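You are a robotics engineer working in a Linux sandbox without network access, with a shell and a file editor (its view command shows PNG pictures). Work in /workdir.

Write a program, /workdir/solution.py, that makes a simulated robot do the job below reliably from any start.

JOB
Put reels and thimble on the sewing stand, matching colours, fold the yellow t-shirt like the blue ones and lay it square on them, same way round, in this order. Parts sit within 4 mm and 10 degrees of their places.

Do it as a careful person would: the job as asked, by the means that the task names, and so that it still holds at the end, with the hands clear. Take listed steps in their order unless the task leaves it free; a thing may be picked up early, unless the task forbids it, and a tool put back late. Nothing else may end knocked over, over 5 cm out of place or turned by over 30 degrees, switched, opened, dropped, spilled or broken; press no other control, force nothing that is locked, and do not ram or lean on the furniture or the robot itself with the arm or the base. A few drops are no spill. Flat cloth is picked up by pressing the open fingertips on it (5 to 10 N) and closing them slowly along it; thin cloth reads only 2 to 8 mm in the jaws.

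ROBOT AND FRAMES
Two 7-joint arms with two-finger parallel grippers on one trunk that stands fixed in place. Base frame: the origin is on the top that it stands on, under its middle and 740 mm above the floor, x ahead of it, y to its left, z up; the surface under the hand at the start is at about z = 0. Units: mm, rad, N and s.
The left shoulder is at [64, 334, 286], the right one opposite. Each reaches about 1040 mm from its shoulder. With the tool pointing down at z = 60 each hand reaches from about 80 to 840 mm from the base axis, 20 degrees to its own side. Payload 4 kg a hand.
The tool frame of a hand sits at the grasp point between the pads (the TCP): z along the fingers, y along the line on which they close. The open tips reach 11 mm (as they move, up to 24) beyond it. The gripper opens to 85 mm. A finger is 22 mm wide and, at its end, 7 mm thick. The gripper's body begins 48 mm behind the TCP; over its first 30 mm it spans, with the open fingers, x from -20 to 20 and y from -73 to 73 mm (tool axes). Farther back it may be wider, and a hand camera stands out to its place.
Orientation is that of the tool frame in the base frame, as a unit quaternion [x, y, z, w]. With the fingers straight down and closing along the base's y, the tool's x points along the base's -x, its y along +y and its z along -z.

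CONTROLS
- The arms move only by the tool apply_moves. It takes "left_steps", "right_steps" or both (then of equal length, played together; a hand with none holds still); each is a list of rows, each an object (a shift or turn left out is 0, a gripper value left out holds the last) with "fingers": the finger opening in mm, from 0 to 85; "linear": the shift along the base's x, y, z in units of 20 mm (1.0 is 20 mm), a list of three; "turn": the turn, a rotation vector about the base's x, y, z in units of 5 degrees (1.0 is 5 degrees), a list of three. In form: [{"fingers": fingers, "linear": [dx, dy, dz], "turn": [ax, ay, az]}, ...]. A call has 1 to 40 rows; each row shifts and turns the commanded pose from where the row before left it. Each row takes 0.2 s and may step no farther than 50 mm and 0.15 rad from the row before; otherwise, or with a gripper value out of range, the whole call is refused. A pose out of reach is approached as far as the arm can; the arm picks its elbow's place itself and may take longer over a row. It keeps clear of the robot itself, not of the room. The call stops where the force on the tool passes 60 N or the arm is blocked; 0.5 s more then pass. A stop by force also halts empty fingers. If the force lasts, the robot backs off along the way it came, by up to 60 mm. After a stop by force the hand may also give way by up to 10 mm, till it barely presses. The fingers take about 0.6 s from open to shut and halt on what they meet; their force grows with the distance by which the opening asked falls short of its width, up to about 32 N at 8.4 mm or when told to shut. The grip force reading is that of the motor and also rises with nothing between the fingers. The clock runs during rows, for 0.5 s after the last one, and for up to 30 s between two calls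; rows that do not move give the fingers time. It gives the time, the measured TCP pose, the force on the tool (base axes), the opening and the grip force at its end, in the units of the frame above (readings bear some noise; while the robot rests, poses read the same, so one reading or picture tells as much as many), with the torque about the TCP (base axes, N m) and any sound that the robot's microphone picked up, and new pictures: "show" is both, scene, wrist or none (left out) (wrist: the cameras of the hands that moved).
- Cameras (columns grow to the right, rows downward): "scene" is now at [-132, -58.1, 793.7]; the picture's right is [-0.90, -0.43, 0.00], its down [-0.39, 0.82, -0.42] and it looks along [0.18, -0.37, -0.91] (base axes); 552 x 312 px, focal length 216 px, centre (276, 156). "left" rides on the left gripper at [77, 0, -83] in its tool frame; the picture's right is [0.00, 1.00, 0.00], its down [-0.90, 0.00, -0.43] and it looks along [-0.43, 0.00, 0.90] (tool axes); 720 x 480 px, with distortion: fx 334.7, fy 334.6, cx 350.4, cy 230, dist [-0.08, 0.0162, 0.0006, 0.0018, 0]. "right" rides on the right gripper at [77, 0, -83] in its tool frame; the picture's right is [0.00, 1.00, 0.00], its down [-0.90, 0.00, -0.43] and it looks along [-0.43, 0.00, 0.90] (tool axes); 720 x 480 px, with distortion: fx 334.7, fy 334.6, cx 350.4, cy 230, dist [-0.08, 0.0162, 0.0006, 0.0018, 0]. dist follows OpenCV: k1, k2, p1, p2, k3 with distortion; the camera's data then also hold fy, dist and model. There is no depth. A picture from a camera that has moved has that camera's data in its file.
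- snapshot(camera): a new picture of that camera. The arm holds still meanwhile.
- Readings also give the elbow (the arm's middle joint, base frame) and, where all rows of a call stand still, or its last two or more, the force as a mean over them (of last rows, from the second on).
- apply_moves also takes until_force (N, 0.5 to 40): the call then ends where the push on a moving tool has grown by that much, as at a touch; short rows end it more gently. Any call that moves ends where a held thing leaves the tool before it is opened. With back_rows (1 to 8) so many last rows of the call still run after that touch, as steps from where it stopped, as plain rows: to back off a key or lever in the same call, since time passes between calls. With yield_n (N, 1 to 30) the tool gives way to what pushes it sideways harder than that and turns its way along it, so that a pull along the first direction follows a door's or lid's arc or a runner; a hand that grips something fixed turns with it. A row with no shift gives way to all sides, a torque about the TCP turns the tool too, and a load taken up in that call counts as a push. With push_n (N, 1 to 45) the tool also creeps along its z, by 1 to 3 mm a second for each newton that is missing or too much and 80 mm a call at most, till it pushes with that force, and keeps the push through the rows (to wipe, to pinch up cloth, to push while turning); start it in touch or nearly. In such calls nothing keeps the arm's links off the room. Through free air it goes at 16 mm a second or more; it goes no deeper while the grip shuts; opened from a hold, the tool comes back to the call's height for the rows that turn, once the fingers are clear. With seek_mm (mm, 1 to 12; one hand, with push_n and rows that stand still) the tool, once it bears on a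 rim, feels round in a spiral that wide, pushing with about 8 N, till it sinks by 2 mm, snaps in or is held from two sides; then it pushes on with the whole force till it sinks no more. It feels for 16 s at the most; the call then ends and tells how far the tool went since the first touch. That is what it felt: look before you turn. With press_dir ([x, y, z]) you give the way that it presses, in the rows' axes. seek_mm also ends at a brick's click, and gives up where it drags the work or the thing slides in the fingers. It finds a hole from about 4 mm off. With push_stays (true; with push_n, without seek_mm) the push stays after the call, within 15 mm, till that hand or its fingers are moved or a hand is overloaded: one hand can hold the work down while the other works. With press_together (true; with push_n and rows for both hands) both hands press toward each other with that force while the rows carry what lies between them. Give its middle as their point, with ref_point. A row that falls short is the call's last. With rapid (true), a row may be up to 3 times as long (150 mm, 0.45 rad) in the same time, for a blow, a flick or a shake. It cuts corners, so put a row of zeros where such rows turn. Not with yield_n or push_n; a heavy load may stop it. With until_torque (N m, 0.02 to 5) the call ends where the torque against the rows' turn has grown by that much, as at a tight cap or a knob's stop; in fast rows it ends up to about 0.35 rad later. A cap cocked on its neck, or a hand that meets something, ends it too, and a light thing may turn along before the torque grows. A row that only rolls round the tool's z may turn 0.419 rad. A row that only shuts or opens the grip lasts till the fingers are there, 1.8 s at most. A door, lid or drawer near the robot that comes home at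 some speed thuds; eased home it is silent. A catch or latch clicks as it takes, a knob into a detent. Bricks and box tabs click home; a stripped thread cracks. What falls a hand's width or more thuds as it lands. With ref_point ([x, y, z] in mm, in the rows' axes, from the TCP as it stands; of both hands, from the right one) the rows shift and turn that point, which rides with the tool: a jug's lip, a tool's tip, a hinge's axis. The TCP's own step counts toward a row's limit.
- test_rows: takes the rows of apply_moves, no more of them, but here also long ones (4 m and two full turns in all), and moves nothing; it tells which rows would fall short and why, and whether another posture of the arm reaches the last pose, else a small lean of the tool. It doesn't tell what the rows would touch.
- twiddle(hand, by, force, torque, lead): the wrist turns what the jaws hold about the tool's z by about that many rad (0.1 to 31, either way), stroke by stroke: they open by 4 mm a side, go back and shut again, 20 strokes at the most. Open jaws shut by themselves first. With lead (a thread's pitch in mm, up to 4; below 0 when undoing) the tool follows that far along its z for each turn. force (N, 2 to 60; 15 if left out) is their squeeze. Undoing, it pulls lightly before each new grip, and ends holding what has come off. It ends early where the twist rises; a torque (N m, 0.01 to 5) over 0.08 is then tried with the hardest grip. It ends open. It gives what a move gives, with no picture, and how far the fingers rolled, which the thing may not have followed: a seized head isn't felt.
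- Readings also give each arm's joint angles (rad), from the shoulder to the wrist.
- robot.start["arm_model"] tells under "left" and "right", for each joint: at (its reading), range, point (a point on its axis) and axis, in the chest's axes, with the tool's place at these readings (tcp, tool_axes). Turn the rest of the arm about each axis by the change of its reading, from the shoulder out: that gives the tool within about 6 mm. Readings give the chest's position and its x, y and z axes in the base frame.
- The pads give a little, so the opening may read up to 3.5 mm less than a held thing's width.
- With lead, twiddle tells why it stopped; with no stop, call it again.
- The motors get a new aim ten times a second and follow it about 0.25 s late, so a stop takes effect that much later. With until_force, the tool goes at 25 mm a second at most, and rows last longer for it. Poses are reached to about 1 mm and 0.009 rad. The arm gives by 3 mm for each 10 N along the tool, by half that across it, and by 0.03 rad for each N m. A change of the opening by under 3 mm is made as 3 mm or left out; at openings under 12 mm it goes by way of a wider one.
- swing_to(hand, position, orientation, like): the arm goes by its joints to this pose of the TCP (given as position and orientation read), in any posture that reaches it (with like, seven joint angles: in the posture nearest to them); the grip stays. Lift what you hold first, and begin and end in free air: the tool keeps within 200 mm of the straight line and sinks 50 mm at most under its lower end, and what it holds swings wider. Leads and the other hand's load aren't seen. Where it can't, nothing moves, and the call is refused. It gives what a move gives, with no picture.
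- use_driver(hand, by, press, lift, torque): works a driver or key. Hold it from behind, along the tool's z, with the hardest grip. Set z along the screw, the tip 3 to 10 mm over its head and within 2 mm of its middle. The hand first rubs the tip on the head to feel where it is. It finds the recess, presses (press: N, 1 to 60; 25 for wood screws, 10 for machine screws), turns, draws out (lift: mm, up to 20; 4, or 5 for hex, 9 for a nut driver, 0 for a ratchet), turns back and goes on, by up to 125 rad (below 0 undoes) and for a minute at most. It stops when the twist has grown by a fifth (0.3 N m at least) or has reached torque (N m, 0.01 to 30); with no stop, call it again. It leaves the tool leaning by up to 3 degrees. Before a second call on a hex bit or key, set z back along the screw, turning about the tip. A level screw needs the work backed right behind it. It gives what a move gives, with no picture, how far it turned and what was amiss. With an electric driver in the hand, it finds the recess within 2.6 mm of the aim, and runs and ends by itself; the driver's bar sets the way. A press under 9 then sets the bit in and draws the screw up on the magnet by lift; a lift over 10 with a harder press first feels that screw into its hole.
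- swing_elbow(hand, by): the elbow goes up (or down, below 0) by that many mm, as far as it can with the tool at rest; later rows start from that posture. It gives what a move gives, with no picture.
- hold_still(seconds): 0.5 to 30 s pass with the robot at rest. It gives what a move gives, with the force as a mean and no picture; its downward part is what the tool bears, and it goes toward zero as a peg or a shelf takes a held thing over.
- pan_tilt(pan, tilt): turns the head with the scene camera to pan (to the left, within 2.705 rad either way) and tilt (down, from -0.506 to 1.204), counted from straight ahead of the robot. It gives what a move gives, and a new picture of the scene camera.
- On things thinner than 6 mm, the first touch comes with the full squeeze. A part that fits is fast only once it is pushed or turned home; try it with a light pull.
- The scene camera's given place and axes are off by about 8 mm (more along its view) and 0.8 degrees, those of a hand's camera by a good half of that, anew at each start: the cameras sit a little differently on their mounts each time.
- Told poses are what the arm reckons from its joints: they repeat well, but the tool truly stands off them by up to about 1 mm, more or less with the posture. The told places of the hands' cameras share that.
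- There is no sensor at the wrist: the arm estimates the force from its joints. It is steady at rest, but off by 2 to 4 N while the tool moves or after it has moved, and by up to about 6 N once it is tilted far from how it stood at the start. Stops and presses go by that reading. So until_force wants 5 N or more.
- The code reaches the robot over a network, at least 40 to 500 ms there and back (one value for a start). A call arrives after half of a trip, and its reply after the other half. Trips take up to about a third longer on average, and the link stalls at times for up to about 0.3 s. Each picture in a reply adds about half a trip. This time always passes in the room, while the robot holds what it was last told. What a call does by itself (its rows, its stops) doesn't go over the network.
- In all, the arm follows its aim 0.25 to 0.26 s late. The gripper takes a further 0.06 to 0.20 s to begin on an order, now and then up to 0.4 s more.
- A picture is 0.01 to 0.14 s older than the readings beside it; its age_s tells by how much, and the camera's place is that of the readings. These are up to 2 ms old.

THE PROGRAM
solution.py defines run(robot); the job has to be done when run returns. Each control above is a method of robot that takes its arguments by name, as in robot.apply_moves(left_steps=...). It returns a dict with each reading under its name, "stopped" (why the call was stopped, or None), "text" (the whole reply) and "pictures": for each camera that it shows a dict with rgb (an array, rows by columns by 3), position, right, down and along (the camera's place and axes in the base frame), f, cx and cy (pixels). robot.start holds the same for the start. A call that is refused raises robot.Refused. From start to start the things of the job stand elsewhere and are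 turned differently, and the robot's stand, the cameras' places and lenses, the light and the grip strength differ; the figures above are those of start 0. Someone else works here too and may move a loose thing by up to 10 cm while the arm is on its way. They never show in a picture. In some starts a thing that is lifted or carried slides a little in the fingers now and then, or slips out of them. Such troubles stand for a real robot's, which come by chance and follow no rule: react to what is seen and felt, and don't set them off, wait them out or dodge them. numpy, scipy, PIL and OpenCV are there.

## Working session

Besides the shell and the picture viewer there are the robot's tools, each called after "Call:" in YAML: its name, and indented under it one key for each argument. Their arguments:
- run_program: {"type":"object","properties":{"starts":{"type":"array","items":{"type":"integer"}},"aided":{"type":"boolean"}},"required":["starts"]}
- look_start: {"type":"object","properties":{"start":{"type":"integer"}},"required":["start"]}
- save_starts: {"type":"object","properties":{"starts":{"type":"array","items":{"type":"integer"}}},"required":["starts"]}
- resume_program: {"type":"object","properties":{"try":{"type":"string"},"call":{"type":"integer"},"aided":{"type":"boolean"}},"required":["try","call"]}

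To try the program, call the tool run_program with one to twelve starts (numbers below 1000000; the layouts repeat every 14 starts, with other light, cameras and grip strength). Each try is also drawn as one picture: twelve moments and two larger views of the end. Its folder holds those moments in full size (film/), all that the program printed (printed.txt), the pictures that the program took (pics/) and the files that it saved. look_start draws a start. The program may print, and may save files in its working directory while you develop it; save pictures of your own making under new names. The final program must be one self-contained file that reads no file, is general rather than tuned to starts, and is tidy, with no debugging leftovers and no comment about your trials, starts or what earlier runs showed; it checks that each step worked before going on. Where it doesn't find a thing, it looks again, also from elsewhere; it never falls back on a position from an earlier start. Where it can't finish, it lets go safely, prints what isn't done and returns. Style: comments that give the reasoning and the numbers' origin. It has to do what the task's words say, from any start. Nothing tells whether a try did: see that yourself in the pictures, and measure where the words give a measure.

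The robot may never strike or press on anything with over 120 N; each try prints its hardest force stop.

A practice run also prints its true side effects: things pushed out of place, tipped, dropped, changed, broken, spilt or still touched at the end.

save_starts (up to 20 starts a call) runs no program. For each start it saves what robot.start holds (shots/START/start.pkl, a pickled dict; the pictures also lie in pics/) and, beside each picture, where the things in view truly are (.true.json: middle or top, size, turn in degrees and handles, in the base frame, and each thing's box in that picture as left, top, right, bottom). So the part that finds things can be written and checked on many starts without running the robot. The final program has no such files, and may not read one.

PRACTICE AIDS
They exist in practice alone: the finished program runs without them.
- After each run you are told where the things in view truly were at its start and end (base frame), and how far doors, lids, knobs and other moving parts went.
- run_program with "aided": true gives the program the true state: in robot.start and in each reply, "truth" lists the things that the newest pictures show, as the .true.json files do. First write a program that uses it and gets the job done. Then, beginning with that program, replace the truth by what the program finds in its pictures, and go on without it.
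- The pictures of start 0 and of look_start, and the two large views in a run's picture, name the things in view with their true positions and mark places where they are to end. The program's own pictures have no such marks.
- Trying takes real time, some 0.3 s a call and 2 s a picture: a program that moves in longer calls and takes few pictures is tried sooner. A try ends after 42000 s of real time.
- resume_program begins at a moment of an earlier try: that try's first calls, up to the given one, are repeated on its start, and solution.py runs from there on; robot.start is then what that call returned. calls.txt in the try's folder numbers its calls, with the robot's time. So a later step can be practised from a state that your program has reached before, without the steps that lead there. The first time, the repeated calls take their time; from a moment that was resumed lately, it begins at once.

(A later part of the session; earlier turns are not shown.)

```bash
cd /workdir && cat src/h_pair.py && cat src/z_dev.py && cat exp/c3.py
```

```text
# ---------------------------------------------------------------- cloth in two hands

# Both hands, as the ends of a line: they are `half` mm to either side of (x, y, z) and face along
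# `angle`, with the fingertips trailing by `lean` and the left hand `rise` mm above the middle.
Line = namedtuple("Line", "x y z angle half lean rise", defaults=(0, 0))
LEVEL = (25, 1, 3)      # firmness that keeps both fingertips equally high
LOOSE = (1, 1, 3)


def ends(lines, hand):
    x, y, z, angle, half, _, rise = np.moveaxis(np.asarray(lines, float), -1, 0)
    return np.stack([x, y, z], -1) + SIDE[hand] * np.stack([-half * np.sin(angle), half * np.cos(angle), rise], -1)


def line_through(left, right, trailing=np.zeros(3)):
    across = (left - right) / 2
    angle = wrap(bearing(across) - np.pi / 2)
    return Line(*(left + right) / 2, angle, norm(across[:2]), -trailing @ toward(angle), across[2])


def laid_out(lines, poses):
    """Lines that are given in a shirt's frame, for the shirt at one pose or at many."""
    lines, poses = np.asarray(lines, float), np.asarray(poses, float)
    result = lines + np.zeros(poses.shape[:-1] + (1, 1))
    result[..., :3], result[..., 3] = placed(lines[:, :3], poses), wrap(lines[:, 3] + poses[..., 2:])
    return result


class Pair:
    """Pinches cloth and carries it in both hands."""

    def __init__(self, scene):
        self.body, self.table = scene.body, scene.table
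        self.yaws = dict.fromkeys(HANDS, 0.0)   # where each hand's camera is, counted from the line's angle

    def line(self):
        return line_through(*(self.body.position(h, BITE) for h in HANDS))

    def holds(self, hand):
        return 0.6 < self.body.opening(hand) < 22

    def keys(self, lines, yaws=None, opening=None):
        """Waypoints for carrying cloth or, with an opening, for pinching it."""
        return {h: [Key(ends(line, h), turn(UP, line[3]) @ turn(Y, line[5]) @ leaning(yaw), opening,
                        LEVEL if opening else LOOSE, BITE, bool(opening))
                    for line in lines] for h, yaw in (yaws or self.yaws).items()}

    def sweep(self, first, last):
        """Lines from one to another, bowed out so that hands and hanging cloth pass in front of mast and feet."""
        first, last = vec(*first), vec(*last)
        count = int(max(abs(last[3] - first[3]) / 0.5, norm(last[:2] - first[:2]) / 110)) + 1
        lines, posts = np.linspace(first, last, count + 1)[1:], np.array(self.body.room.fixed)[:, :2]
        for line in lines[:-1]:
            while norm(np.linspace(ends(line, "left"), ends(line, "right"), 7)[:, None, :2] - posts).min() < 190:
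                line[0] += 10
        return list(lines)

    # ---- planning

    def awkward(self, lines):
        """A quick measure of how hard some lines are to reach, good enough to rank thousands of sites."""
        cost = (np.maximum(np.abs(lines[..., 1]) - 300, 0) / 130) ** 2  # far aside, the next stage is out of reach
        for hand, arm in self.body.arm.items():
            points = ends(lines, hand)
            near, far = norm(points[..., :2] - arm.shoulder[:2]), norm(points + 150 * UP - arm.shoulder)
            cost += (np.maximum(290 - near, 0) / 120) ** 4 + (np.maximum(far - 700, 0) / 230) ** 4
            cost += (np.maximum(80 - self.body.room.gap(points + 90 * UP), 0) / 30) ** 2
            cost += (np.maximum(35 - self.body.room.gap(points), 0) / 10) ** 2
            cost += (np.maximum(130 - points[..., 0], 0) / 30) ** 2  # in front of mast and feet
        return cost.sum(-1)

    def sites(self, path, shape):
        """A few good places at which to lay cloth along a path, as (cost, lines).  The rows of `shape` give,
        for some y of the path's frame, the cloth's half width and how little an overlap matters there, in mm."""
        along, halves, spares = np.transpose(shape)
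        cloth = np.array([(s * np.interp(y, along, halves), y, 0) for s in np.linspace(-1, 1, 9)
                          for y in np.linspace(along[0], along[-1], 6)])
        floor = Plan([], self.table.middle, 900, cell=10.0, z=10.0)
        free = np.float32(np.minimum(self.body.room.gap(floor.points), self.table.inside(floor.points) + self.table.RIM))
        poses = self.table.spots(15, np.linspace(-0.7, 0.7, 9) - path[-1].angle, margin=-10)
        poses = poses[poses[:, 0] > 100]
        gaps = sample(free, floor.cells(placed(cloth, poses))) + np.interp(cloth[:, 1], along, spares)
        costs = ((np.maximum(20 - gaps, 0) / 15) ** 2 + (np.maximum(80 - gaps, 0) / 200) ** 2).sum(1)
        roomy = costs < costs.min() + 30
        lines = laid_out(path, poses[roomy])
        costs = costs[roomy] + self.awkward(lines)
        chosen = []
        for k in np.argsort(costs)[:400]:
            if len(chosen) < 4 and all(norm((lines[k, -1] - other[-1])[:4] * (1, 1, 0, 200)) > 60 for _, other in chosen):
                chosen.append((costs[k], lines[k]))
        return chosen

    def route(self, take, middle, start):
        """Lines that peel cloth up toward its middle and carry it, hanging, to where its laying starts."""
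        take, start = Line(*take), Line(*start)
        if middle is None:
            return [start]
        x, y = (middle[:2] + take[:2]) / 2
        # With one hand behind the other, the near one would rise into the other's forearm: they turn aside.
        inward = abs(np.sin(take.angle)) * (np.clip(y, -200, 200) - y)
        top = start._replace(x=max(x, take.x), y=y + inward, z=start.z + 25, angle=np.clip(take.angle, -1, 1))
        return [top._replace(x=x, y=y + inward / 2, z=take.z + 130), top, *self.sweep(top, start)]

    def choose(self, options, middle):
        """The easiest of some (cost, line to pinch, lines to lay, angle between the line and the way the fingers close)."""
        best = (np.inf,)
        for cost, take, lay, twist in sorted(options, key=lambda option: option[0] + abs(option[1][3])):
            lines = [*self.route(take, middle, lay[0])[::-2][::-1], lay[len(lay) // 2], lay[-1]]; L = []
            for yaws in combinations(*[(twist, twist - np.pi)] * 2):
                yaws = dict(zip(HANDS, yaws))
                grips, keys = self.keys([take], yaws, 30), self.keys(lines, yaws)
                effort = self.body.effort({h: grips[h] + keys[h] for h in HANDS}, best[0] - cost)
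                best = cheapest([best, (cost + effort, yaws, take, lay)]); L.append(cost + effort)
            log('   OPTION', round(cost, 2), round(twist, 1), np.array(L), take[:5], lay[-1][:5])
        _, self.yaws, take, lay = best
        log('   CHOSEN', round(best[0], 1), vec(*self.yaws.values()))
        return Line(*take), lay

    # ---- moving

    def pinch(self, grips):
        """Sets the open fingertips on cloth that lies at each key's height, and shuts them."""
        body = self.body
        body.move({h: [key._replace(p=key.p + z * UP) for z in (110, 40)] for h, key in grips.items()})
        rows = {}
        for h, key in grips.items():
            # The lowest corner of the shut fingers is to graze what lies under the cloth.
            depth = body.position(h, TIP - 0.5)[2] - 11 * abs(body.axes(h)[2, 0]) - key.p[2]
            steps = [(-0.4 * depth, key.fingers)] * 2 + [(-0.1 * depth, key.fingers)] * 2 + [(0.05, key.fingers)]
            steps += [(0.05, 0)] * 5 + [(5, 0)] * 2
            rows[h] = [{"linear": [0, 0, float(rise) / 20], "fingers": fingers} for rise, fingers in steps]
        body.play(rows)
        if not all(self.holds(h) for h in grips):
            self.let_go(grips)
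            raise Trouble("the fingers shut on nothing")

    def take(self, line, opening):
        """Pinches with both hands at the ends of a line."""
        here, grips = self.line(), {h: keys[0] for h, keys in self.keys([line], opening=opening).items()}
        way = self.sweep(here._replace(half=max(here.half, 150)), line._replace(z=line.z + 200, half=max(line.half, 150)))
        self.body.move({h: [key._replace(p=ends(over, h), firm=LOOSE) for over in way[len(way) // 2 - 1:]]
                        for h, key in grips.items()})
        self.pinch(grips)

    def lay(self, route, lines):
        """Carries the cloth along a route and lays it down."""
        self.body.move(self.keys(route))
        PEEK('hang')
        self.body.move(self.keys(lines[1:]), step=28)
        PEEK('laid')
        self.let_go(HANDS)
        here = self.line()
        if abs(here.angle) > 0.8:
            # One behind the other, neither hand could leave by itself.
            way = self.sweep(here._replace(z=200, half=max(here.half, 120)), Line(max(here.x, 300), here.y, 300, 0, 150))
            self.body.move({h: [Key(ends(line, h), DOWN, None, LOOSE, BITE) for line in way[len(way) // 2 - 1:]] for h in HANDS})

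    def let_go(self, hands, opening=30):
        self.body.grip(hands, opening)
        self.body.shift({h: 30 * UP - 50 * self.body.axes(h)[:, 2] for h in hands}, step=28)


# ================= development only
import os, time, json, builtins, pickle, traceback
np.set_printoptions(precision=1, suppress=True, linewidth=160)
_LOG = []
def log(*a):
    if not os.path.exists('.link'): return builtins.print(*a)
    if not _LOG: _LOG.append(open('log.txt', 'w'))
    builtins.print(*a, file=_LOG[0], flush=True)
T0 = time.time(); LIMIT = [1e9]
class TimeUp(BaseException): pass
class Spy:
    def __init__(s, robot):
        s._r = robot; s.start = robot.start; s.Refused = robot.Refused; s.n = 0; s.k = 0; s.truth = {}; s.t = robot.start.get('time_s', 0); s.tag = ''; s.st = {}; s.extra = {}
        if 'left_position' not in s.start: s.start = dict(s.start, **{k: v for k, v in robot.hold_still(seconds=0.5).items() if k != 'pictures'})
        if 'arm_model' not in s.start: s.start = dict(s.start, arm_model=ARM_MODEL)
        s.note(s.start); globals()['SPY'] = s
    def note(s, r):
        s.st.update({k: v for k, v in r.items() if k.startswith(('left_', 'right_', 'head'))})
        for t in r.get('truth', []):
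            if t['name'] == 'folded blue t-shirt' and t['centre'][2] < 20: continue
            s.truth[t['name']] = t
    def shirt(s):
        t = s.truth.get('yellow t-shirt')
        if t: log('   SHIRT', np.int_(t['own_corners']).tolist(), np.int_(t['neck']).tolist(), t['lies_open'], t['top_z'])
        return t
    def __getattr__(s, name):
        def f(**kw):
            t = time.time(); s.n += 1
            if t - T0 > LIMIT[0]: raise TimeUp()
            try: r = getattr(s._r, name)(**kw)
            except s.Refused as e:
                log(f'#{s.n} {name} REFUSED', e); raise
            s.note(r); who = [f.name for f in traceback.extract_stack()[:-1] if f.name not in ('call', 'play', 'move', 'shift', 'grip', 'snap', 'travel', 'look', '<listcomp>', '<dictcomp>', '<lambda>')][-1]
            hs = [h for h in HANDS if h + '_steps' in kw or kw.get('hand') == h]
            extra = [l[:170] for l in r['text'].split('\n') if not l.startswith(('time_s', 'left_', 'right_', 'chest', 'head', 'taken', 'stopped')) and 'joints allow' not in l]
            if 'time_s' in r:
                n = len(kw.get(hs[0] + '_steps', [])) if hs else ''
                log(f"#{s.n} {who}{'' if name == 'apply_moves' else ':' + name} {n} t{r['time_s']:.0f} +{r['time_s'] - s.t:.1f} r{time.time() - t:.0f}",
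                    *[f"{h[0]}:{np.round(r[h + '_position']).astype(int).tolist()} w{r[h + '_grip_width']} F{r[h + '_ft_force']} q{np.round(r[h + '_joint angles'], 1).tolist()}".replace(', ', ',') for h in hs],
                    (r['stopped'] or '').replace('the force on the tool changed by as much as was asked', 'TOUCH').split('; the commanded')[0][:150], extra or '')
                s.t = r['time_s']
            for cam, pic in r['pictures'].items():
                s.k += 1; nm = f'v{s.k:03d}_{cam}_{s.tag or who}'
                cv2.imwrite(nm + '.png', pic['rgb'][..., ::-1]); log(f'#{s.n} pic', nm)
                json.dump(dict(cam={k: (v.tolist() if hasattr(v, 'tolist') else v) for k, v in pic.items() if k != 'rgb'}, truth=s.truth, call=s.n, st=s.st, **s.extra, **({'fix': {h: EYES.fix[h].tolist() for h in HANDS}} if 'EYES' in globals() else {})), open(nm + '.json', 'w'))
            return r
        return f
ARM_MODEL = {'left': {'at': [0.83671, 0.64839, 0.11659, 0.72867, -0.07138, 1.76732, 2.38377], 'range': [[-3.05433, 3.05433], [-2.19911, 2.19911], [-3.05433, 3.05433], [0.03491, 2.53073], [-3.05433, 3.05433], [-2.04204, 2.04204], [-3.05433, 3.05433]], 'point': [[60.0, 330.0, -128.3], [64.0, 333.6, 0.0], [153.8, 243.5, 167.7], [234.6, 144.5, 335.0], [378.8, -0.6, 375.2], [454.2, -72.2, 395.9], [454.1, -72.3, 228.4]], 'axis': [[0.0, 0.0, -1.0], [0.7425, 0.6699, 0.0], [0.4045, -0.4484, 0.7971], [0.6754, 0.7341, 0.0702], [0.7124, -0.6741, 0.1952], [0.6872, 0.7264, 0.0002], [0.0001, 0.0002, -1.0]], 'slides': [False, False, False, False, False, False, False], 'tcp': [454.1, -72.2, 86.4], 'tool_axes': [[-1.0, -0.0001, -0.0001], [-0.0001, 1.0, 0.0002], [0.0001, 0.0002, -1.0]]}, 'right': {'at': [-1.35577, 0.4105, 0.31556, 1.40848, -0.12531, 1.34355, -1.46398], 'range':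 [[-3.05433, 3.05433], [-2.19911, 2.19911], [-3.05433, 3.05433], [0.03491, 2.53073], [-3.05433, 3.05433], [-2.04204, 2.04204], [-3.05433, 3.05433]], 'point': [[60.0, -330.0, -128.3], [54.7, -331.1, 0.0], [66.4, -414.5, 192.9], [90.6, -497.0, 385.1], [75.7, -699.4, 337.1], [65.1, -802.1, 313.2], [64.9, -801.9, 145.7]], 'axis': [[0.0, 0.0, 1.0], [0.977, 0.2133, 0.0], [-0.0851, 0.3899, -0.9169], [0.9895, -0.0752, -0.1238], [0.1019, 0.9688, 0.2261], [0.9946, -0.1041, -0.0022], [0.0021, -0.001, 1.0]], 'slides': [False, False, False, False, False, False, False], 'tcp': [64.6, -801.8, 3.7], 'tool_axes': [[-1.0, -0.0025, 0.0021], [-0.0025, 1.0, 0.001], [-0.0021, 0.001, -1.0]]}}
def PEEK(tag):
    if os.path.exists('.link'):
        old, SPY.tag = SPY.tag, tag; SPY.snapshot(camera='scene'); SPY.tag = old; SPY.shirt()

def run(robot):
    global EYES
    LIMIT[0] = 5700
    n = int(os.getcwd().split('start')[-1]); k = STARTS.index(n)
    sc = Scene(Spy(robot)); b = sc.body; EYES = sc.eyes
    sw = Sewing(sc, sc.explore()); out = [sw.run()]
    b.room.things['stand'] = [(*sw.stand.middle[:2], 72, 80)]
    F = Folding(sc); last = ['heap']; variant(k)
    def stage(name):
        f = getattr(F, name)
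        def g(*a, **kw):
            log('   STAGE', name); last[0] = name; out.append(name[:2] + str(round(SPY.t)))
            try: return f(*a, **kw)
            except Trouble as e: last[0] = 'after'; out.append('!' + str(e)[:40]); raise
        setattr(F, name, g)
    for name in ('grab', 'spread', 'flatten', 'halve', 'finish'): stage(name)
    look, neat = F.look, F.neat
    def look2():
        SPY.tag = last[0]
        try: return look()
        finally: SPY.tag = ''; SPY.shirt()
    def neat2():
        SPY.tag = 'end'; r = neat(); SPY.shirt(); SPY.tag = 'aside'
        with suppress(Trouble):
            for a in (-1.0, 1.2): sc.look_at(placed((0, -95, 55), F.pile), 0.8, 300, [a])
        if k % 2 == 0:
          with suppress(Trouble):
            SPY.tag = ''; hand, key = F.approach([(h, placed((0, -120, 110), F.pile)) for h in HANDS], 85)
            for x, y in ((0, -120), (55, -150), (-55, -150)):
                b.move({hand: key._replace(p=placed((x, y, 105), F.pile))}); b.shift({hand: -55 * UP}, step=5, until_force=15); b.shift({hand: 50 * UP})
            SPY.tag = 'pressed'; neat(); SPY.shirt()
        SPY.tag = ''; return r
    F.look, F.neat = look2, neat2; SPY.extra['brink'] = float(F.brink)
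    try: out.append(F.run())
    except TimeUp: out.append('TimeUp')
    except Exception: out.append(traceback.format_exc()[-400:])
    finally: print(k, round(SPY.t), round(time.time() - T0), *out)
def variant(k):
    PRM.update(along=1.5)
    PRM.update([{}, dict(lean=0), dict(along=-9), dict(along=-9, lean=0), dict(mode='D'), dict(mode='D', along=-9), dict(peak=(-70, 175, 0)), dict(peak=(-100, 215, 0)),
                dict(mode='D', lean=0), dict(half=76), dict(lean=0.8, last=14), dict(end=[(30, 85, 0.5), (75, 55, 1), (92, 36, 1)])][k])
STARTS = [0, 1, 2, 3, 6, 8, 9, 12, 13, 15, 16, 26]
```

```bash
cd /workdir && cat src/a_base.py src/b_motion.py
```

```text
from collections import namedtuple
from contextlib import suppress
from copy import copy

import cv2
import numpy as np
from scipy import ndimage
from scipy.optimize import least_squares, linear_sum_assignment
from scipy.spatial import cKDTree
from scipy.spatial.transform import Rotation as Rot

HANDS = ("left", "right")
OTHER = {"left": "right", "right": "left"}
SIDE = {"left": 1, "right": -1}
X, Y, UP = np.eye(3)


class Trouble(Exception):
    """A step did not work out; the caller looks again and starts it anew."""


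# ---------------------------------------------------------------- geometry

def vec(*values):
    return np.array(values, float)


def norm(v):
    return np.linalg.norm(v, axis=-1)


def unit(v):
    v = np.asarray(v, float)
    return v / (norm(v)[..., None] + 1e-12)


def at(p, z=0.0):
    """The point over or under p at height z."""
    return vec(p[0], p[1], z)


def wrap(angle):
    return (angle + np.pi) % (2 * np.pi) - np.pi


def bearing(v):
    return np.arctan2(v[1], v[0])


def toward(angle):
    return vec(np.cos(angle), np.sin(angle), 0)


def pointing(yaw, pitch):
    return np.stack([np.cos(yaw) * np.cos(pitch), np.sin(yaw) * np.cos(pitch), np.sin(pitch)], -1)


def turn(axis, angle):
    return Rot.from_rotvec(unit(axis) * angle).as_matrix()


def turn_between(first, second):
    """Rotation vector, in base axes, that takes one orientation to another."""
    return Rot.from_matrix(second @ first.T).as_rotvec()


def tool_axes(fingers, camera):
    """Orientation with the fingers along one direction and the camera to the side of another."""
    z = unit(fingers)
    x = unit(camera - z * (z @ camera))
    return np.stack([x, np.cross(z, x), z], 1)


def ring(radius, z=0.0, count=12):
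    angles = np.arange(count) * 2 * np.pi / count
    return np.stack([radius * np.cos(angles), radius * np.sin(angles), np.full(count, z, float)], 1)


def combinations(*ranges):
    """One row for each way to take a value from every range."""
    return np.stack(np.meshgrid(*ranges, indexing="ij"), -1).reshape(-1, len(ranges)).astype(float)


def placed(points, poses):
    """The points of a thing that stands at (x, y, yaw); for many poses, one set for each."""
    points, poses = np.asarray(points, float), np.asarray(poses, float)
    x, y, yaw = (poses[..., k].reshape(poses.shape[:-1] + (1,) * (points.ndim - 1)) for k in range(3))
    u, v, w = np.moveaxis(points, -1, 0)
    return np.stack([x + u * np.cos(yaw) - v * np.sin(yaw), y + u * np.sin(yaw) + v * np.cos(yaw), w + 0 * x], -1)


def seen_from(points, pose):
    """The reverse of placed: points in the frame of a thing that stands at (x, y, yaw)."""
    return (points - at(pose)) @ turn(UP, pose[2])


def cheapest(options):
    return min(options, key=lambda option: option[0])


def climb(score, start, spans, rounds=4):
    """The best of ever finer grids about `start`, and its score."""
    steps = combinations(*[(0, -0.5, 0.5, -1, 1) if span else (0,) for span in spans]) * spans
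    for k in range(rounds):
        trials = start + steps * 0.45 ** k
        values = score(trials)
        start = trials[values.argmax()]
    return start, values.max()


# ---------------------------------------------------------------- the arms

TIP = 24.0          # shut fingertips reach this far beyond the TCP (data sheet)
BITE = 17.0         # pinched cloth sits this far beyond the TCP, just inside the tips

# A waypoint: the point `reach` mm along the fingers goes to p.  R is the wished
# orientation; `firm` weighs it about the tool's x, y and z, so that a hand that
# is far out or close to its own base may lean where the step allows it.
# On the way there the wrist may `unwind` from its stop by a whole turn.
Key = namedtuple("Key", "p R fingers firm reach unwind", defaults=(None, None, (1, 1, 1), 0.0, True))
EXACT = (40, 40, 40)


def finger_reach(opening):
    """How far the tips stand beyond the TCP: they swing on an arc, from 24 mm shut to 11 mm open."""
    return TIP - 13.0 * (opening / 85.0) ** 2.5


def on_mast(z):
    """The middle of the head's mast, which leans back by 1 in 5 (measured in pictures)."""
    return (12 - 0.2 * z) * X + z * UP


class Arm:
    """Kinematics from robot.start["arm_model"], with balls for the arm's bulk."""

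    # (link, height in the upright arm above the shoulder, radius), sized from pictures of the arm
    LINK_BALLS = ((1, 105, 50), (1, 210, 48), (2, 315, 48), (2, 421, 58),
                  (3, 525, 46), (3, 630, 42), (4, 735, 48), (5, 810, 42))
    # (x, y, z in the tool frame, radius): flange, its sensor head, gripper body,
    # knuckles, hand camera and, last, the fingers
    TOOL_BALLS = ((0, 0, -165, 44), (55, 25, -165, 24), (55, -25, -165, 24), (-35, 0, -125, 30),
                  (0, 0, -100, 42), (0, 42, -62, 24), (0, -42, -62, 24), (82, 0, -93, 28),
                  (0, 0, -25, 24), (0, 0, 8, 15))

    def __init__(self, hand, model, chest):
        self.side = SIDE[hand]
        self.limits = np.array(model["range"], float)
        self.rest = np.array(model["at"], float)
        self.points = np.array(model["point"]) + chest
        self.cross = np.array([np.cross(np.eye(3), a) for a in unit(model["axis"])])
        self.tcp = np.array(model["tcp"]) + chest
        self.axes = Rot.from_matrix(np.array(model["tool_axes"]).T).as_matrix()
        self.shoulder = at(self.points[0], self.points[1, 2])
        R, t = (a[0] for a in self._links(np.zeros((1, 7))))
        self.link = np.array([b[0] for b in self.LINK_BALLS] + [6] * len(self.TOOL_BALLS))
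        self.radius = np.array([b[-1] for b in self.LINK_BALLS + self.TOOL_BALLS], float)
        self.centres = np.array([R[k].T @ (self.shoulder + h * UP - t[k]) for k, h, _ in self.LINK_BALLS]
                                + [self.tcp + self.axes @ b[:3] for b in self.TOOL_BALLS])

    def _links(self, Q):
        angle = (Q - self.rest)[:, :, None, None]
        R = np.eye(3) + np.sin(angle) * self.cross + (1 - np.cos(angle)) * (self.cross @ self.cross)
        t = self.points[..., None] - R @ self.points[..., None]
        for k in range(1, 7):
            t[:, k] = R[:, k - 1] @ t[:, k] + t[:, k - 1]
            R[:, k] = R[:, k - 1] @ R[:, k]
        return R, t[..., 0]

    def poses(self, Q):
        """TCP, tool axes and ball centres for each row of joint angles."""
        R, t = self._links(Q)
        balls = (R[:, self.link] @ self.centres[..., None])[..., 0] + t[:, self.link]
        return R[:, 6] @ self.tcp + t[:, 6], R[:, 6] @ self.axes, balls

    def pose(self, q):
        return tuple(a[0] for a in self.poses(q[None]))

    def elbow_up(self, tcp, R):
        """Closed-form posture with the elbow on top; it ignores the links' 12 mm offsets."""
        upper, fore, hand = (norm(a - b) for a, b in ((self.points[3], self.points[1]),
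                                                      (self.points[5], self.points[3]),
                                                      (self.tcp, self.points[5])))
        wrist = tcp - hand * R[:, 2] - self.shoulder
        bend = np.arccos(np.clip((wrist @ wrist - upper ** 2 - fore ** 2) / (2 * upper * fore), -0.8, 0.9))
        lift = (np.arctan2(norm(wrist[:2]), wrist[2])
                - np.arctan2(fore * np.sin(bend), upper + fore * np.cos(bend)))
        W = turn(Y, -lift - bend) @ turn(UP, -bearing(wrist)) @ R * (-1, -1, 1)
        q = vec(-self.side * bearing(wrist), lift, 0, bend, self.side * np.arctan2(W[1, 2], W[0, 2]),
                np.arccos(np.clip(W[2, 2], -1, 1)), self.side * np.arctan2(W[2, 1], -W[2, 0]))
        return np.clip(q, *self.limits.T)


class Room:
    """What the arms keep off: the top, upright cylinders on it, and walls."""

    def __init__(self, arms):
        # x, y, radius, height: the foot of the head's mast with its bracket, and the arms' feet
        self.fixed = [(-40, 0, 35, 120), (25, 0, 45, 120)] + [(*a.shoulder[:2], 55, 340) for a in arms]
        self.things = {}
        self.low, self.high = vec(-2000, -2000), vec(2000, 2000)

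    def gap(self, points):
        posts = np.array(self.fixed + [c for group in self.things.values() for c in group], float)
        out = norm(points[..., None, :2] - posts[:, :2]) - posts[:, 2]
        over = points[..., None, 2] - posts[:, 3]
        gap = np.hypot(np.maximum(out, 0), np.maximum(over, 0)) + np.minimum(np.maximum(out, over), 0)
        walls = np.minimum(points[..., :2] - self.low, self.high - points[..., :2])
        return np.minimum(np.minimum(gap.min(-1), walls.min(-1)), norm(points - on_mast(points[..., 2:])) - 28)


class Body:
    """The robot's newest readings, and moves through waypoints for one hand or both."""

    CLEARANCE = 14.0
    ARM_GAP = 38.0      # the robot's own guard stops the arms when this model has them 20 mm apart
    # Kept from each joint's ends, because the robot places the elbow a little
    # differently from this model.  The upper arm stays off the vertical, the
    # elbow off the stretched arm, and the wrist bends one way only.
    SPARE = np.array([(0.3, 0.3), (2.42, 0.3), (0.5, 0.5), (0.35, 0.1), (0.3, 0.3), (2.4, 0.1), (0.2, 0.2)])

    def __init__(self, robot):
        self.robot = robot
        self.state = dict(robot.start)
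        chest = vec(*self.state["chest position"])
        self.arm = {h: Arm(h, self.state["arm_model"][h], chest) for h in HANDS}
        self.room = Room(self.arm.values())
        self.jammed, self.missed = set(), {h: [] for h in HANDS}

    def call(self, control, **arguments):
        reply = getattr(self.robot, control)(**arguments)
        self.state.update(reply)
        return reply

    def position(self, hand, reach=0.0):
        return vec(*self.state[hand + "_position"]) + reach * self.axes(hand)[:, 2]

    def axes(self, hand):
        return Rot.from_quat(self.state[hand + "_orientation"]).as_matrix()

    def joints(self, hand):
        return vec(*self.state[hand + "_joint angles"])

    def opening(self, hand):
        return self.state[hand + "_grip_width"]

    def force(self, hand):
        return vec(*self.state[hand + "_ft_force"])

    def _strain(self, hand, Q, key, other):
        """Weighted misfits of the postures Q for a waypoint; `other` holds the other arm's balls."""
        arm = self.arm[hand]
        tcp, R, balls = arm.poses(Q)
        twist = Rot.from_matrix(key.R.T @ R).as_rotvec()
        low, high = arm.limits[:, 0] + self.SPARE[:, 0], arm.limits[:, 1] - self.SPARE[:, 1]
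        gap = self.room.gap(balls)
        gap[:, :-2] = np.minimum(gap[:, :-2], balls[:, :-2, 2] + 6)
        gap[:, [0, -2, -1]] = np.inf  # the arm is joined to its foot, and the fingers are meant to touch
        tool = slice(len(arm.LINK_BALLS), None)
        own = norm(balls[:, tool, None] - balls[:, None, :3]) - arm.radius[:3]
        gap[:, tool] = np.minimum(gap[:, tool], own.min(-1))
        crowding = [np.maximum(self.CLEARANCE + arm.radius - gap, 0)]
        if other is not None:
            apart = (norm(balls[:, :, None] - other) - arm.radius).min(-1)
            crowding.append(np.maximum(self.ARM_GAP + arm.radius - apart, 0))
        return np.hstack([0.5 * (tcp + key.reach * R[:, :, 2] - key.p), twist * key.firm,
                          30 * (np.maximum(Q - high, 0) + np.minimum(Q - low, 0)),
                          1.5 * Q[:, 2:3] * (0.25 + np.abs(np.sin(Q[:, 1:2]))), 0.12 * np.hstack(crowding)])

    def _settle(self, hand, q, key, other, rounds):
        """Damped Gauss-Newton steps on the strain; gives the posture and its cost."""
        probe = np.vstack([np.zeros(7), 1e-4 * np.eye(7)])
        shares = vec(0, 0.1, 0.3, 0.6, 1)[:, None]
        for _ in range(rounds):
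            strain = self._strain(hand, q + probe, key, other)
            slope = (strain[1:] - strain[0]) / 1e-4
            step = -np.linalg.solve(slope @ slope.T + 0.02 * np.eye(7), slope @ strain[0])
            trials = q + shares * step * min(1, 0.4 / (np.abs(step).max() + 1e-9))
            # The position weighs so much that each trial is first pulled back onto it.
            tcp, R, _ = self.arm[hand].poses(trials)
            aim = strain[0, :3] + (trials - q) @ slope[:, :3]
            trials += (aim - 0.5 * (tcp + key.reach * R[:, :, 2] - key.p)) @ np.linalg.pinv(slope[:, :3], 0.02)
            costs = (self._strain(hand, trials, key, other) ** 2).sum(1)
            q, cost = trials[costs.argmin()], costs.min()
            if costs[0] - cost < 1e-4:
                break
        return q, cost

    def posture(self, hand, key, near=None, other=None, rounds=20):
        """The best posture for a waypoint and its cost: about the square of the lean it needs, in rad."""
        seeds = [self.arm[hand].elbow_up(key.p - key.reach * key.R[:, 2], key.R)]
        if near is not None and np.abs(near - seeds[0]).max() > 0.7:
            seeds = [near] + seeds * bool(key.unwind or np.abs(near - seeds[0]).max() < np.pi)
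        found = [self._settle(hand, q, key, other, rounds) for q in seeds]
        travel = [0 if near is None else 0.01 * norm(q - near) ** 2 for q, _ in found]
        return found[np.argmin([cost + way for (_, cost), way in zip(found, travel)])]

    def balls(self, hand, q=None):
        return self.arm[hand].pose(self.joints(hand) if q is None else q)[2]

    def _postures(self, starts, keys):
        """Postures of both arms at a waypoint for each hand that moves, and what they cost."""
        ends, costs = dict(starts), {}
        for h in keys:
            ends[h] = self.posture(h, keys[h], starts[h])[0]
        for h in list(keys) * len(keys):
            ends[h], costs[h] = self._settle(h, ends[h], keys[h], self.balls(OTHER[h], ends[OTHER[h]]), 6)
        return ends, sum(costs.values())

    def effort(self, ways, bound=np.inf):
        """How awkward a plan is, up to a bound."""
        postures, total = {h: self.joints(h) for h in HANDS}, 0.0
        for keys in zip(*ways.values()):
            if total > bound:
                break
            ends, cost = self._postures(postures, dict(zip(ways, keys)))
            travel = max(np.abs(ends[h] - postures[h]).max() for h in ways)
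            total += cost + 0.01 * travel ** 2 + 0.003 * sum(ends[h][6] ** 2 for h in ways)
            postures = ends
        return total

    def _leg(self, starts, keys, step):
        """Postures, row by row, on the straight way from the postures `starts` to a waypoint for each hand."""
        ends = self._postures(starts, keys)[0]
        ways, count = {}, 1
        for h, key in keys.items():
            tcp, R, _ = self.arm[h].pose(starts[h])
            p, spin = tcp + key.reach * R[:, 2], turn_between(R, self.arm[h].pose(ends[h])[1])
            # The shortest turn may run the wrist into its stop; then the joints show the way.
            halfway = self.arm[h].pose((starts[h] + ends[h]) / 2)[1]
            by_joints = norm(turn_between(turn(spin, norm(spin) / 2) @ R, halfway)) > 0.5
            ways[h] = p, R, spin, by_joints
            angle = np.abs(ends[h] - starts[h]).max() if by_joints else norm(spin)
            count = int(max(count, np.ceil(norm(key.p - p) / step), np.ceil(angle / 0.13)))
        now, track = dict(starts), []
        for done in range(count):
            share = (done + 1) / count
            for h, (p, R, spin, by_joints) in ways.items():
                wish = (self.arm[h].pose(starts[h] + share * (ends[h] - starts[h]))[1] if by_joints
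                        else turn(spin, share * norm(spin)) @ R)
                key = keys[h]._replace(p=p + share * (keys[h].p - p), R=wish, firm=np.maximum(keys[h].firm, 3))
                now[h] = self._settle(h, now[h] + (ends[h] - now[h]) / (count - done), key,
                                      self.balls(OTHER[h], now[OTHER[h]]), 3)[0]
            track.append(dict(now))
        return track

    def rows(self, ways, step=45.0):
        """Rows for apply_moves that take each hand through its list of waypoints."""
        postures = {h: self.joints(h) for h in HANDS}
        last = {h: (self.position(h), self.axes(h)) for h in ways}
        rows = {h: [] for h in ways}
        for keys in zip(*ways.values()):
            keys = {h: k if k.R is not None else k._replace(R=last[h][1]) for h, k in zip(ways, keys)}
            origin = {h: last[h][0] + k.reach * last[h][1][:, 2] for h, k in keys.items()}
            track = self._leg(postures, keys, step)
            for index, postures in enumerate(track):
                steps = {}
                for h, key in keys.items():
                    R = self.arm[h].pose(postures[h])[1]
                    if index == len(track) - 1 and norm(turn_between(R, key.R)) < 0.01:
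                        R = key.R
                    tcp = origin[h] + (index + 1) / len(track) * (key.p - origin[h]) - key.reach * R[:, 2]
                    steps[h] = tcp - last[h][0], turn_between(last[h][1], R)
                    last[h] = tcp, R
                # A row may step 50 mm and 0.15 rad, in units of 20 mm and 5 degrees.
                parts = int(max(max(norm(s) / 49.5, norm(w) / 0.149) for s, w in steps.values())) + 1
                for h, (shift, spin) in steps.items():
                    row = {"linear": (shift / parts / 20).tolist(), "turn": (np.degrees(spin) / parts / 5).tolist()}
                    if keys[h].fingers is not None:
                        row["fingers"] = float(keys[h].fingers)
                    rows[h] += [row] * parts
        return rows

    def play(self, rows, show="none", **options):
        """Runs rows, at most 40 or about 70 degrees of turning to a call; a stop not asked for is a trouble.
        The reply lists under "short" the hands that fell behind, which ends the rows too."""
        count = len(next(iter(rows.values())))
        turning = max(sum(norm(row.get("turn", [0])) for row in r) for r in rows.values())
        for some in np.array_split(np.arange(count), max(-(-count // 40), round(turning / 14))):
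            for hand in rows if turning > 1 else ():
                self.raise_elbow(hand)
            aims = {h: self.position(h) + 20 * sum(vec(*r[k].get("linear", [0])) for k in some) for h, r in rows.items()}
            reply = self.call("apply_moves", **{h + "_steps": [r[k] for k in some] for h, r in rows.items()},
                              show=show if some[-1] == count - 1 else "none", **options)
            short = [h for h in rows if norm(self.position(h) - aims[h]) > 25]
            if reply["stopped"]:
                self.jammed.update(h for h in rows if "blocked" in reply["stopped"])
                if "until_force" not in options and "push_n" not in options:
                    raise Trouble(reply["stopped"])
            if reply["stopped"] or short:
                break
        return {**reply, "short": short}

    def raise_elbow(self, hand, limit=0.42):
        """Turns of the tool swing the elbow sideways, while the plans count on it being within 10 cm of the top."""
        q = self.joints(hand)
        if abs(q[2]) * (0.25 + abs(np.sin(q[1]))) > limit:
            self.call("swing_elbow", hand=hand, by=150)
            q = self.joints(hand)
            if q[1] < 0 and abs(q[2]) > 1.2:
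                self.jammed.add(hand)
                raise Trouble(f"the {hand} elbow went up on the far side of its shoulder")

    def move(self, ways, step=45.0, **options):
        """Takes each hand through its waypoints.  If one falls behind, an elbow may be in its way."""
        ways = {h: [way] if isinstance(way, Key) else way for h, way in ways.items()}
        for elbows in ((), HANDS):
            for hand in elbows:
                self.raise_elbow(hand, 0.12)
            reply = self.play(self.rows(ways, step), **options)
            if not reply["short"]:
                return reply
        for hand in reply["short"]:
            self.jammed.add(hand)
            self.missed[hand].append(ways[hand][-1].p)
        raise Trouble(f"the {hand} hand did not get where it should")

    def _snags(self, hand, way):
        """How deep the arm would cut into a margin of 6 mm around anything, row by row."""
        arm, postures, depths = self.arm[hand], {h: self.joints(h) for h in HANDS}, []
        other = self.balls(OTHER[hand])
        for key in way:
            for postures in self._leg(postures, {hand: key}, 45.0):
                balls = self.balls(hand, postures[hand])
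                gap = np.minimum(self.room.gap(balls), (norm(balls[:, None] - other) - arm.radius).min(1))
                # The robot's own guard stops a hand some 35 mm sooner at the foot of its arm.
                foot = norm(balls[:, :2] - arm.shoulder[:2]) - 90 + np.maximum(balls[:, 2] - 340, 0)
                gap[len(arm.LINK_BALLS):] = np.minimum(gap, foot)[len(arm.LINK_BALLS):]
                cramped = 0.05 * max(230 - norm(balls[-1, :2] - arm.shoulder[:2]), 0)  # the arm is folded up tight there
                depths.append(np.maximum(arm.radius + 6 - gap, 0)[1:].max() + cramped)
        return depths

    def travel(self, hand, *keys, **options):
        """A move that goes round whatever stands in the straight way to its first waypoint."""
        here, goal = self.position(hand), keys[0].p
        halfway = self.arm[hand].pose((self.joints(hand) + self.posture(hand, keys[0])[0]) / 2)
        aside, best = unit(np.cross(UP, goal - here)), ([], self._snags(hand, keys[:1]))
        vias = [at(halfway[0], max(here[2], goal[2])), at(halfway[0], 380)]
        for via in vias + [(here + goal) / 2 + d * aside + 40 * UP for d in (110, -110, 240, -240)]:
            if any(best[1]):
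                detour = [Key(via, halfway[1], keys[0].fingers)]
                best = min(best, (detour, self._snags(hand, detour + [keys[0]])), key=lambda way: sum(way[1]))
        if max(best[1]) > max(best[1][0], min(best[1][-1], 35), 16):  # the balls are 10 mm bulkier than the arm
            raise Trouble(f"there is no free way for the {hand} hand")
        return self.move({hand: best[0] + list(keys)}, **options)

    def rest(self, hand, outward=0.1, reach=450, height=380):
        way = toward(SIDE[hand] * outward)
        return Key(at(self.arm[hand].shoulder + reach * way, height), tool_axes(-UP, way))

    def make_way(self, hand, keys):
        """Takes the other arm out of the room that this one needs at these waypoints."""
        other, radius = OTHER[hand], self.arm[hand].radius
        needed = np.array([self.balls(hand, self.posture(hand, key)[0]) for key in keys])

        def gap(q):
            return (norm(needed[:, :, None] - self.balls(other, q)) - radius - radius[:, None]).min()

        if gap(None) < 110:
            rests = [self.rest(other, a, *place) for a in (-0.3, 0.1, 0.5, 0.9) for place in ((300, 450), (450, 380))]
            costs = [cost + max(130 - gap(q), 0) / 100 + 0.01 * norm(q - self.joints(other))
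                     for q, cost in (self.posture(other, rest, other=self.balls(hand)) for rest in rests)]
            self.travel(other, rests[np.argmin(costs)])

    def unjam(self):
        """Brings an arm that rows could not move on back to rest by its joints."""
        while self.jammed:
            hand = self.jammed.pop()
            rest = self.rest(hand)
            for _ in range(3):
                away = 25 * unit(at(self.position(hand) - self.arm[hand].shoulder)) + 35 * UP
                self.call("apply_moves", **{hand + "_steps": [{"linear": (away / 20).tolist()}] * 2})
                with suppress(self.robot.Refused):
                    self.call("swing_to", hand=hand, position=rest.p.tolist(), like=self.posture(hand, rest)[0].tolist(),
                              orientation=Rot.from_matrix(rest.R).as_quat().tolist())
                    break

    def shift(self, shifts, step=45.0, fingers=None, **options):
        """A straight move of each hand by its own vector, without a turn."""
        count = int(max(norm(s) for s in shifts.values()) / step) + 1
        grip = {} if fingers is None else {"fingers": float(fingers)}
        return self.play({h: [{"linear": (s / count / 20).tolist(), **grip}] * count
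                          for h, s in shifts.items()}, **options)

    def grip(self, hands, *openings):
        """Takes the fingers through the openings given, a row for each."""
        return self.play({h: [{"fingers": float(w)} for w in openings] for h in hands})
```

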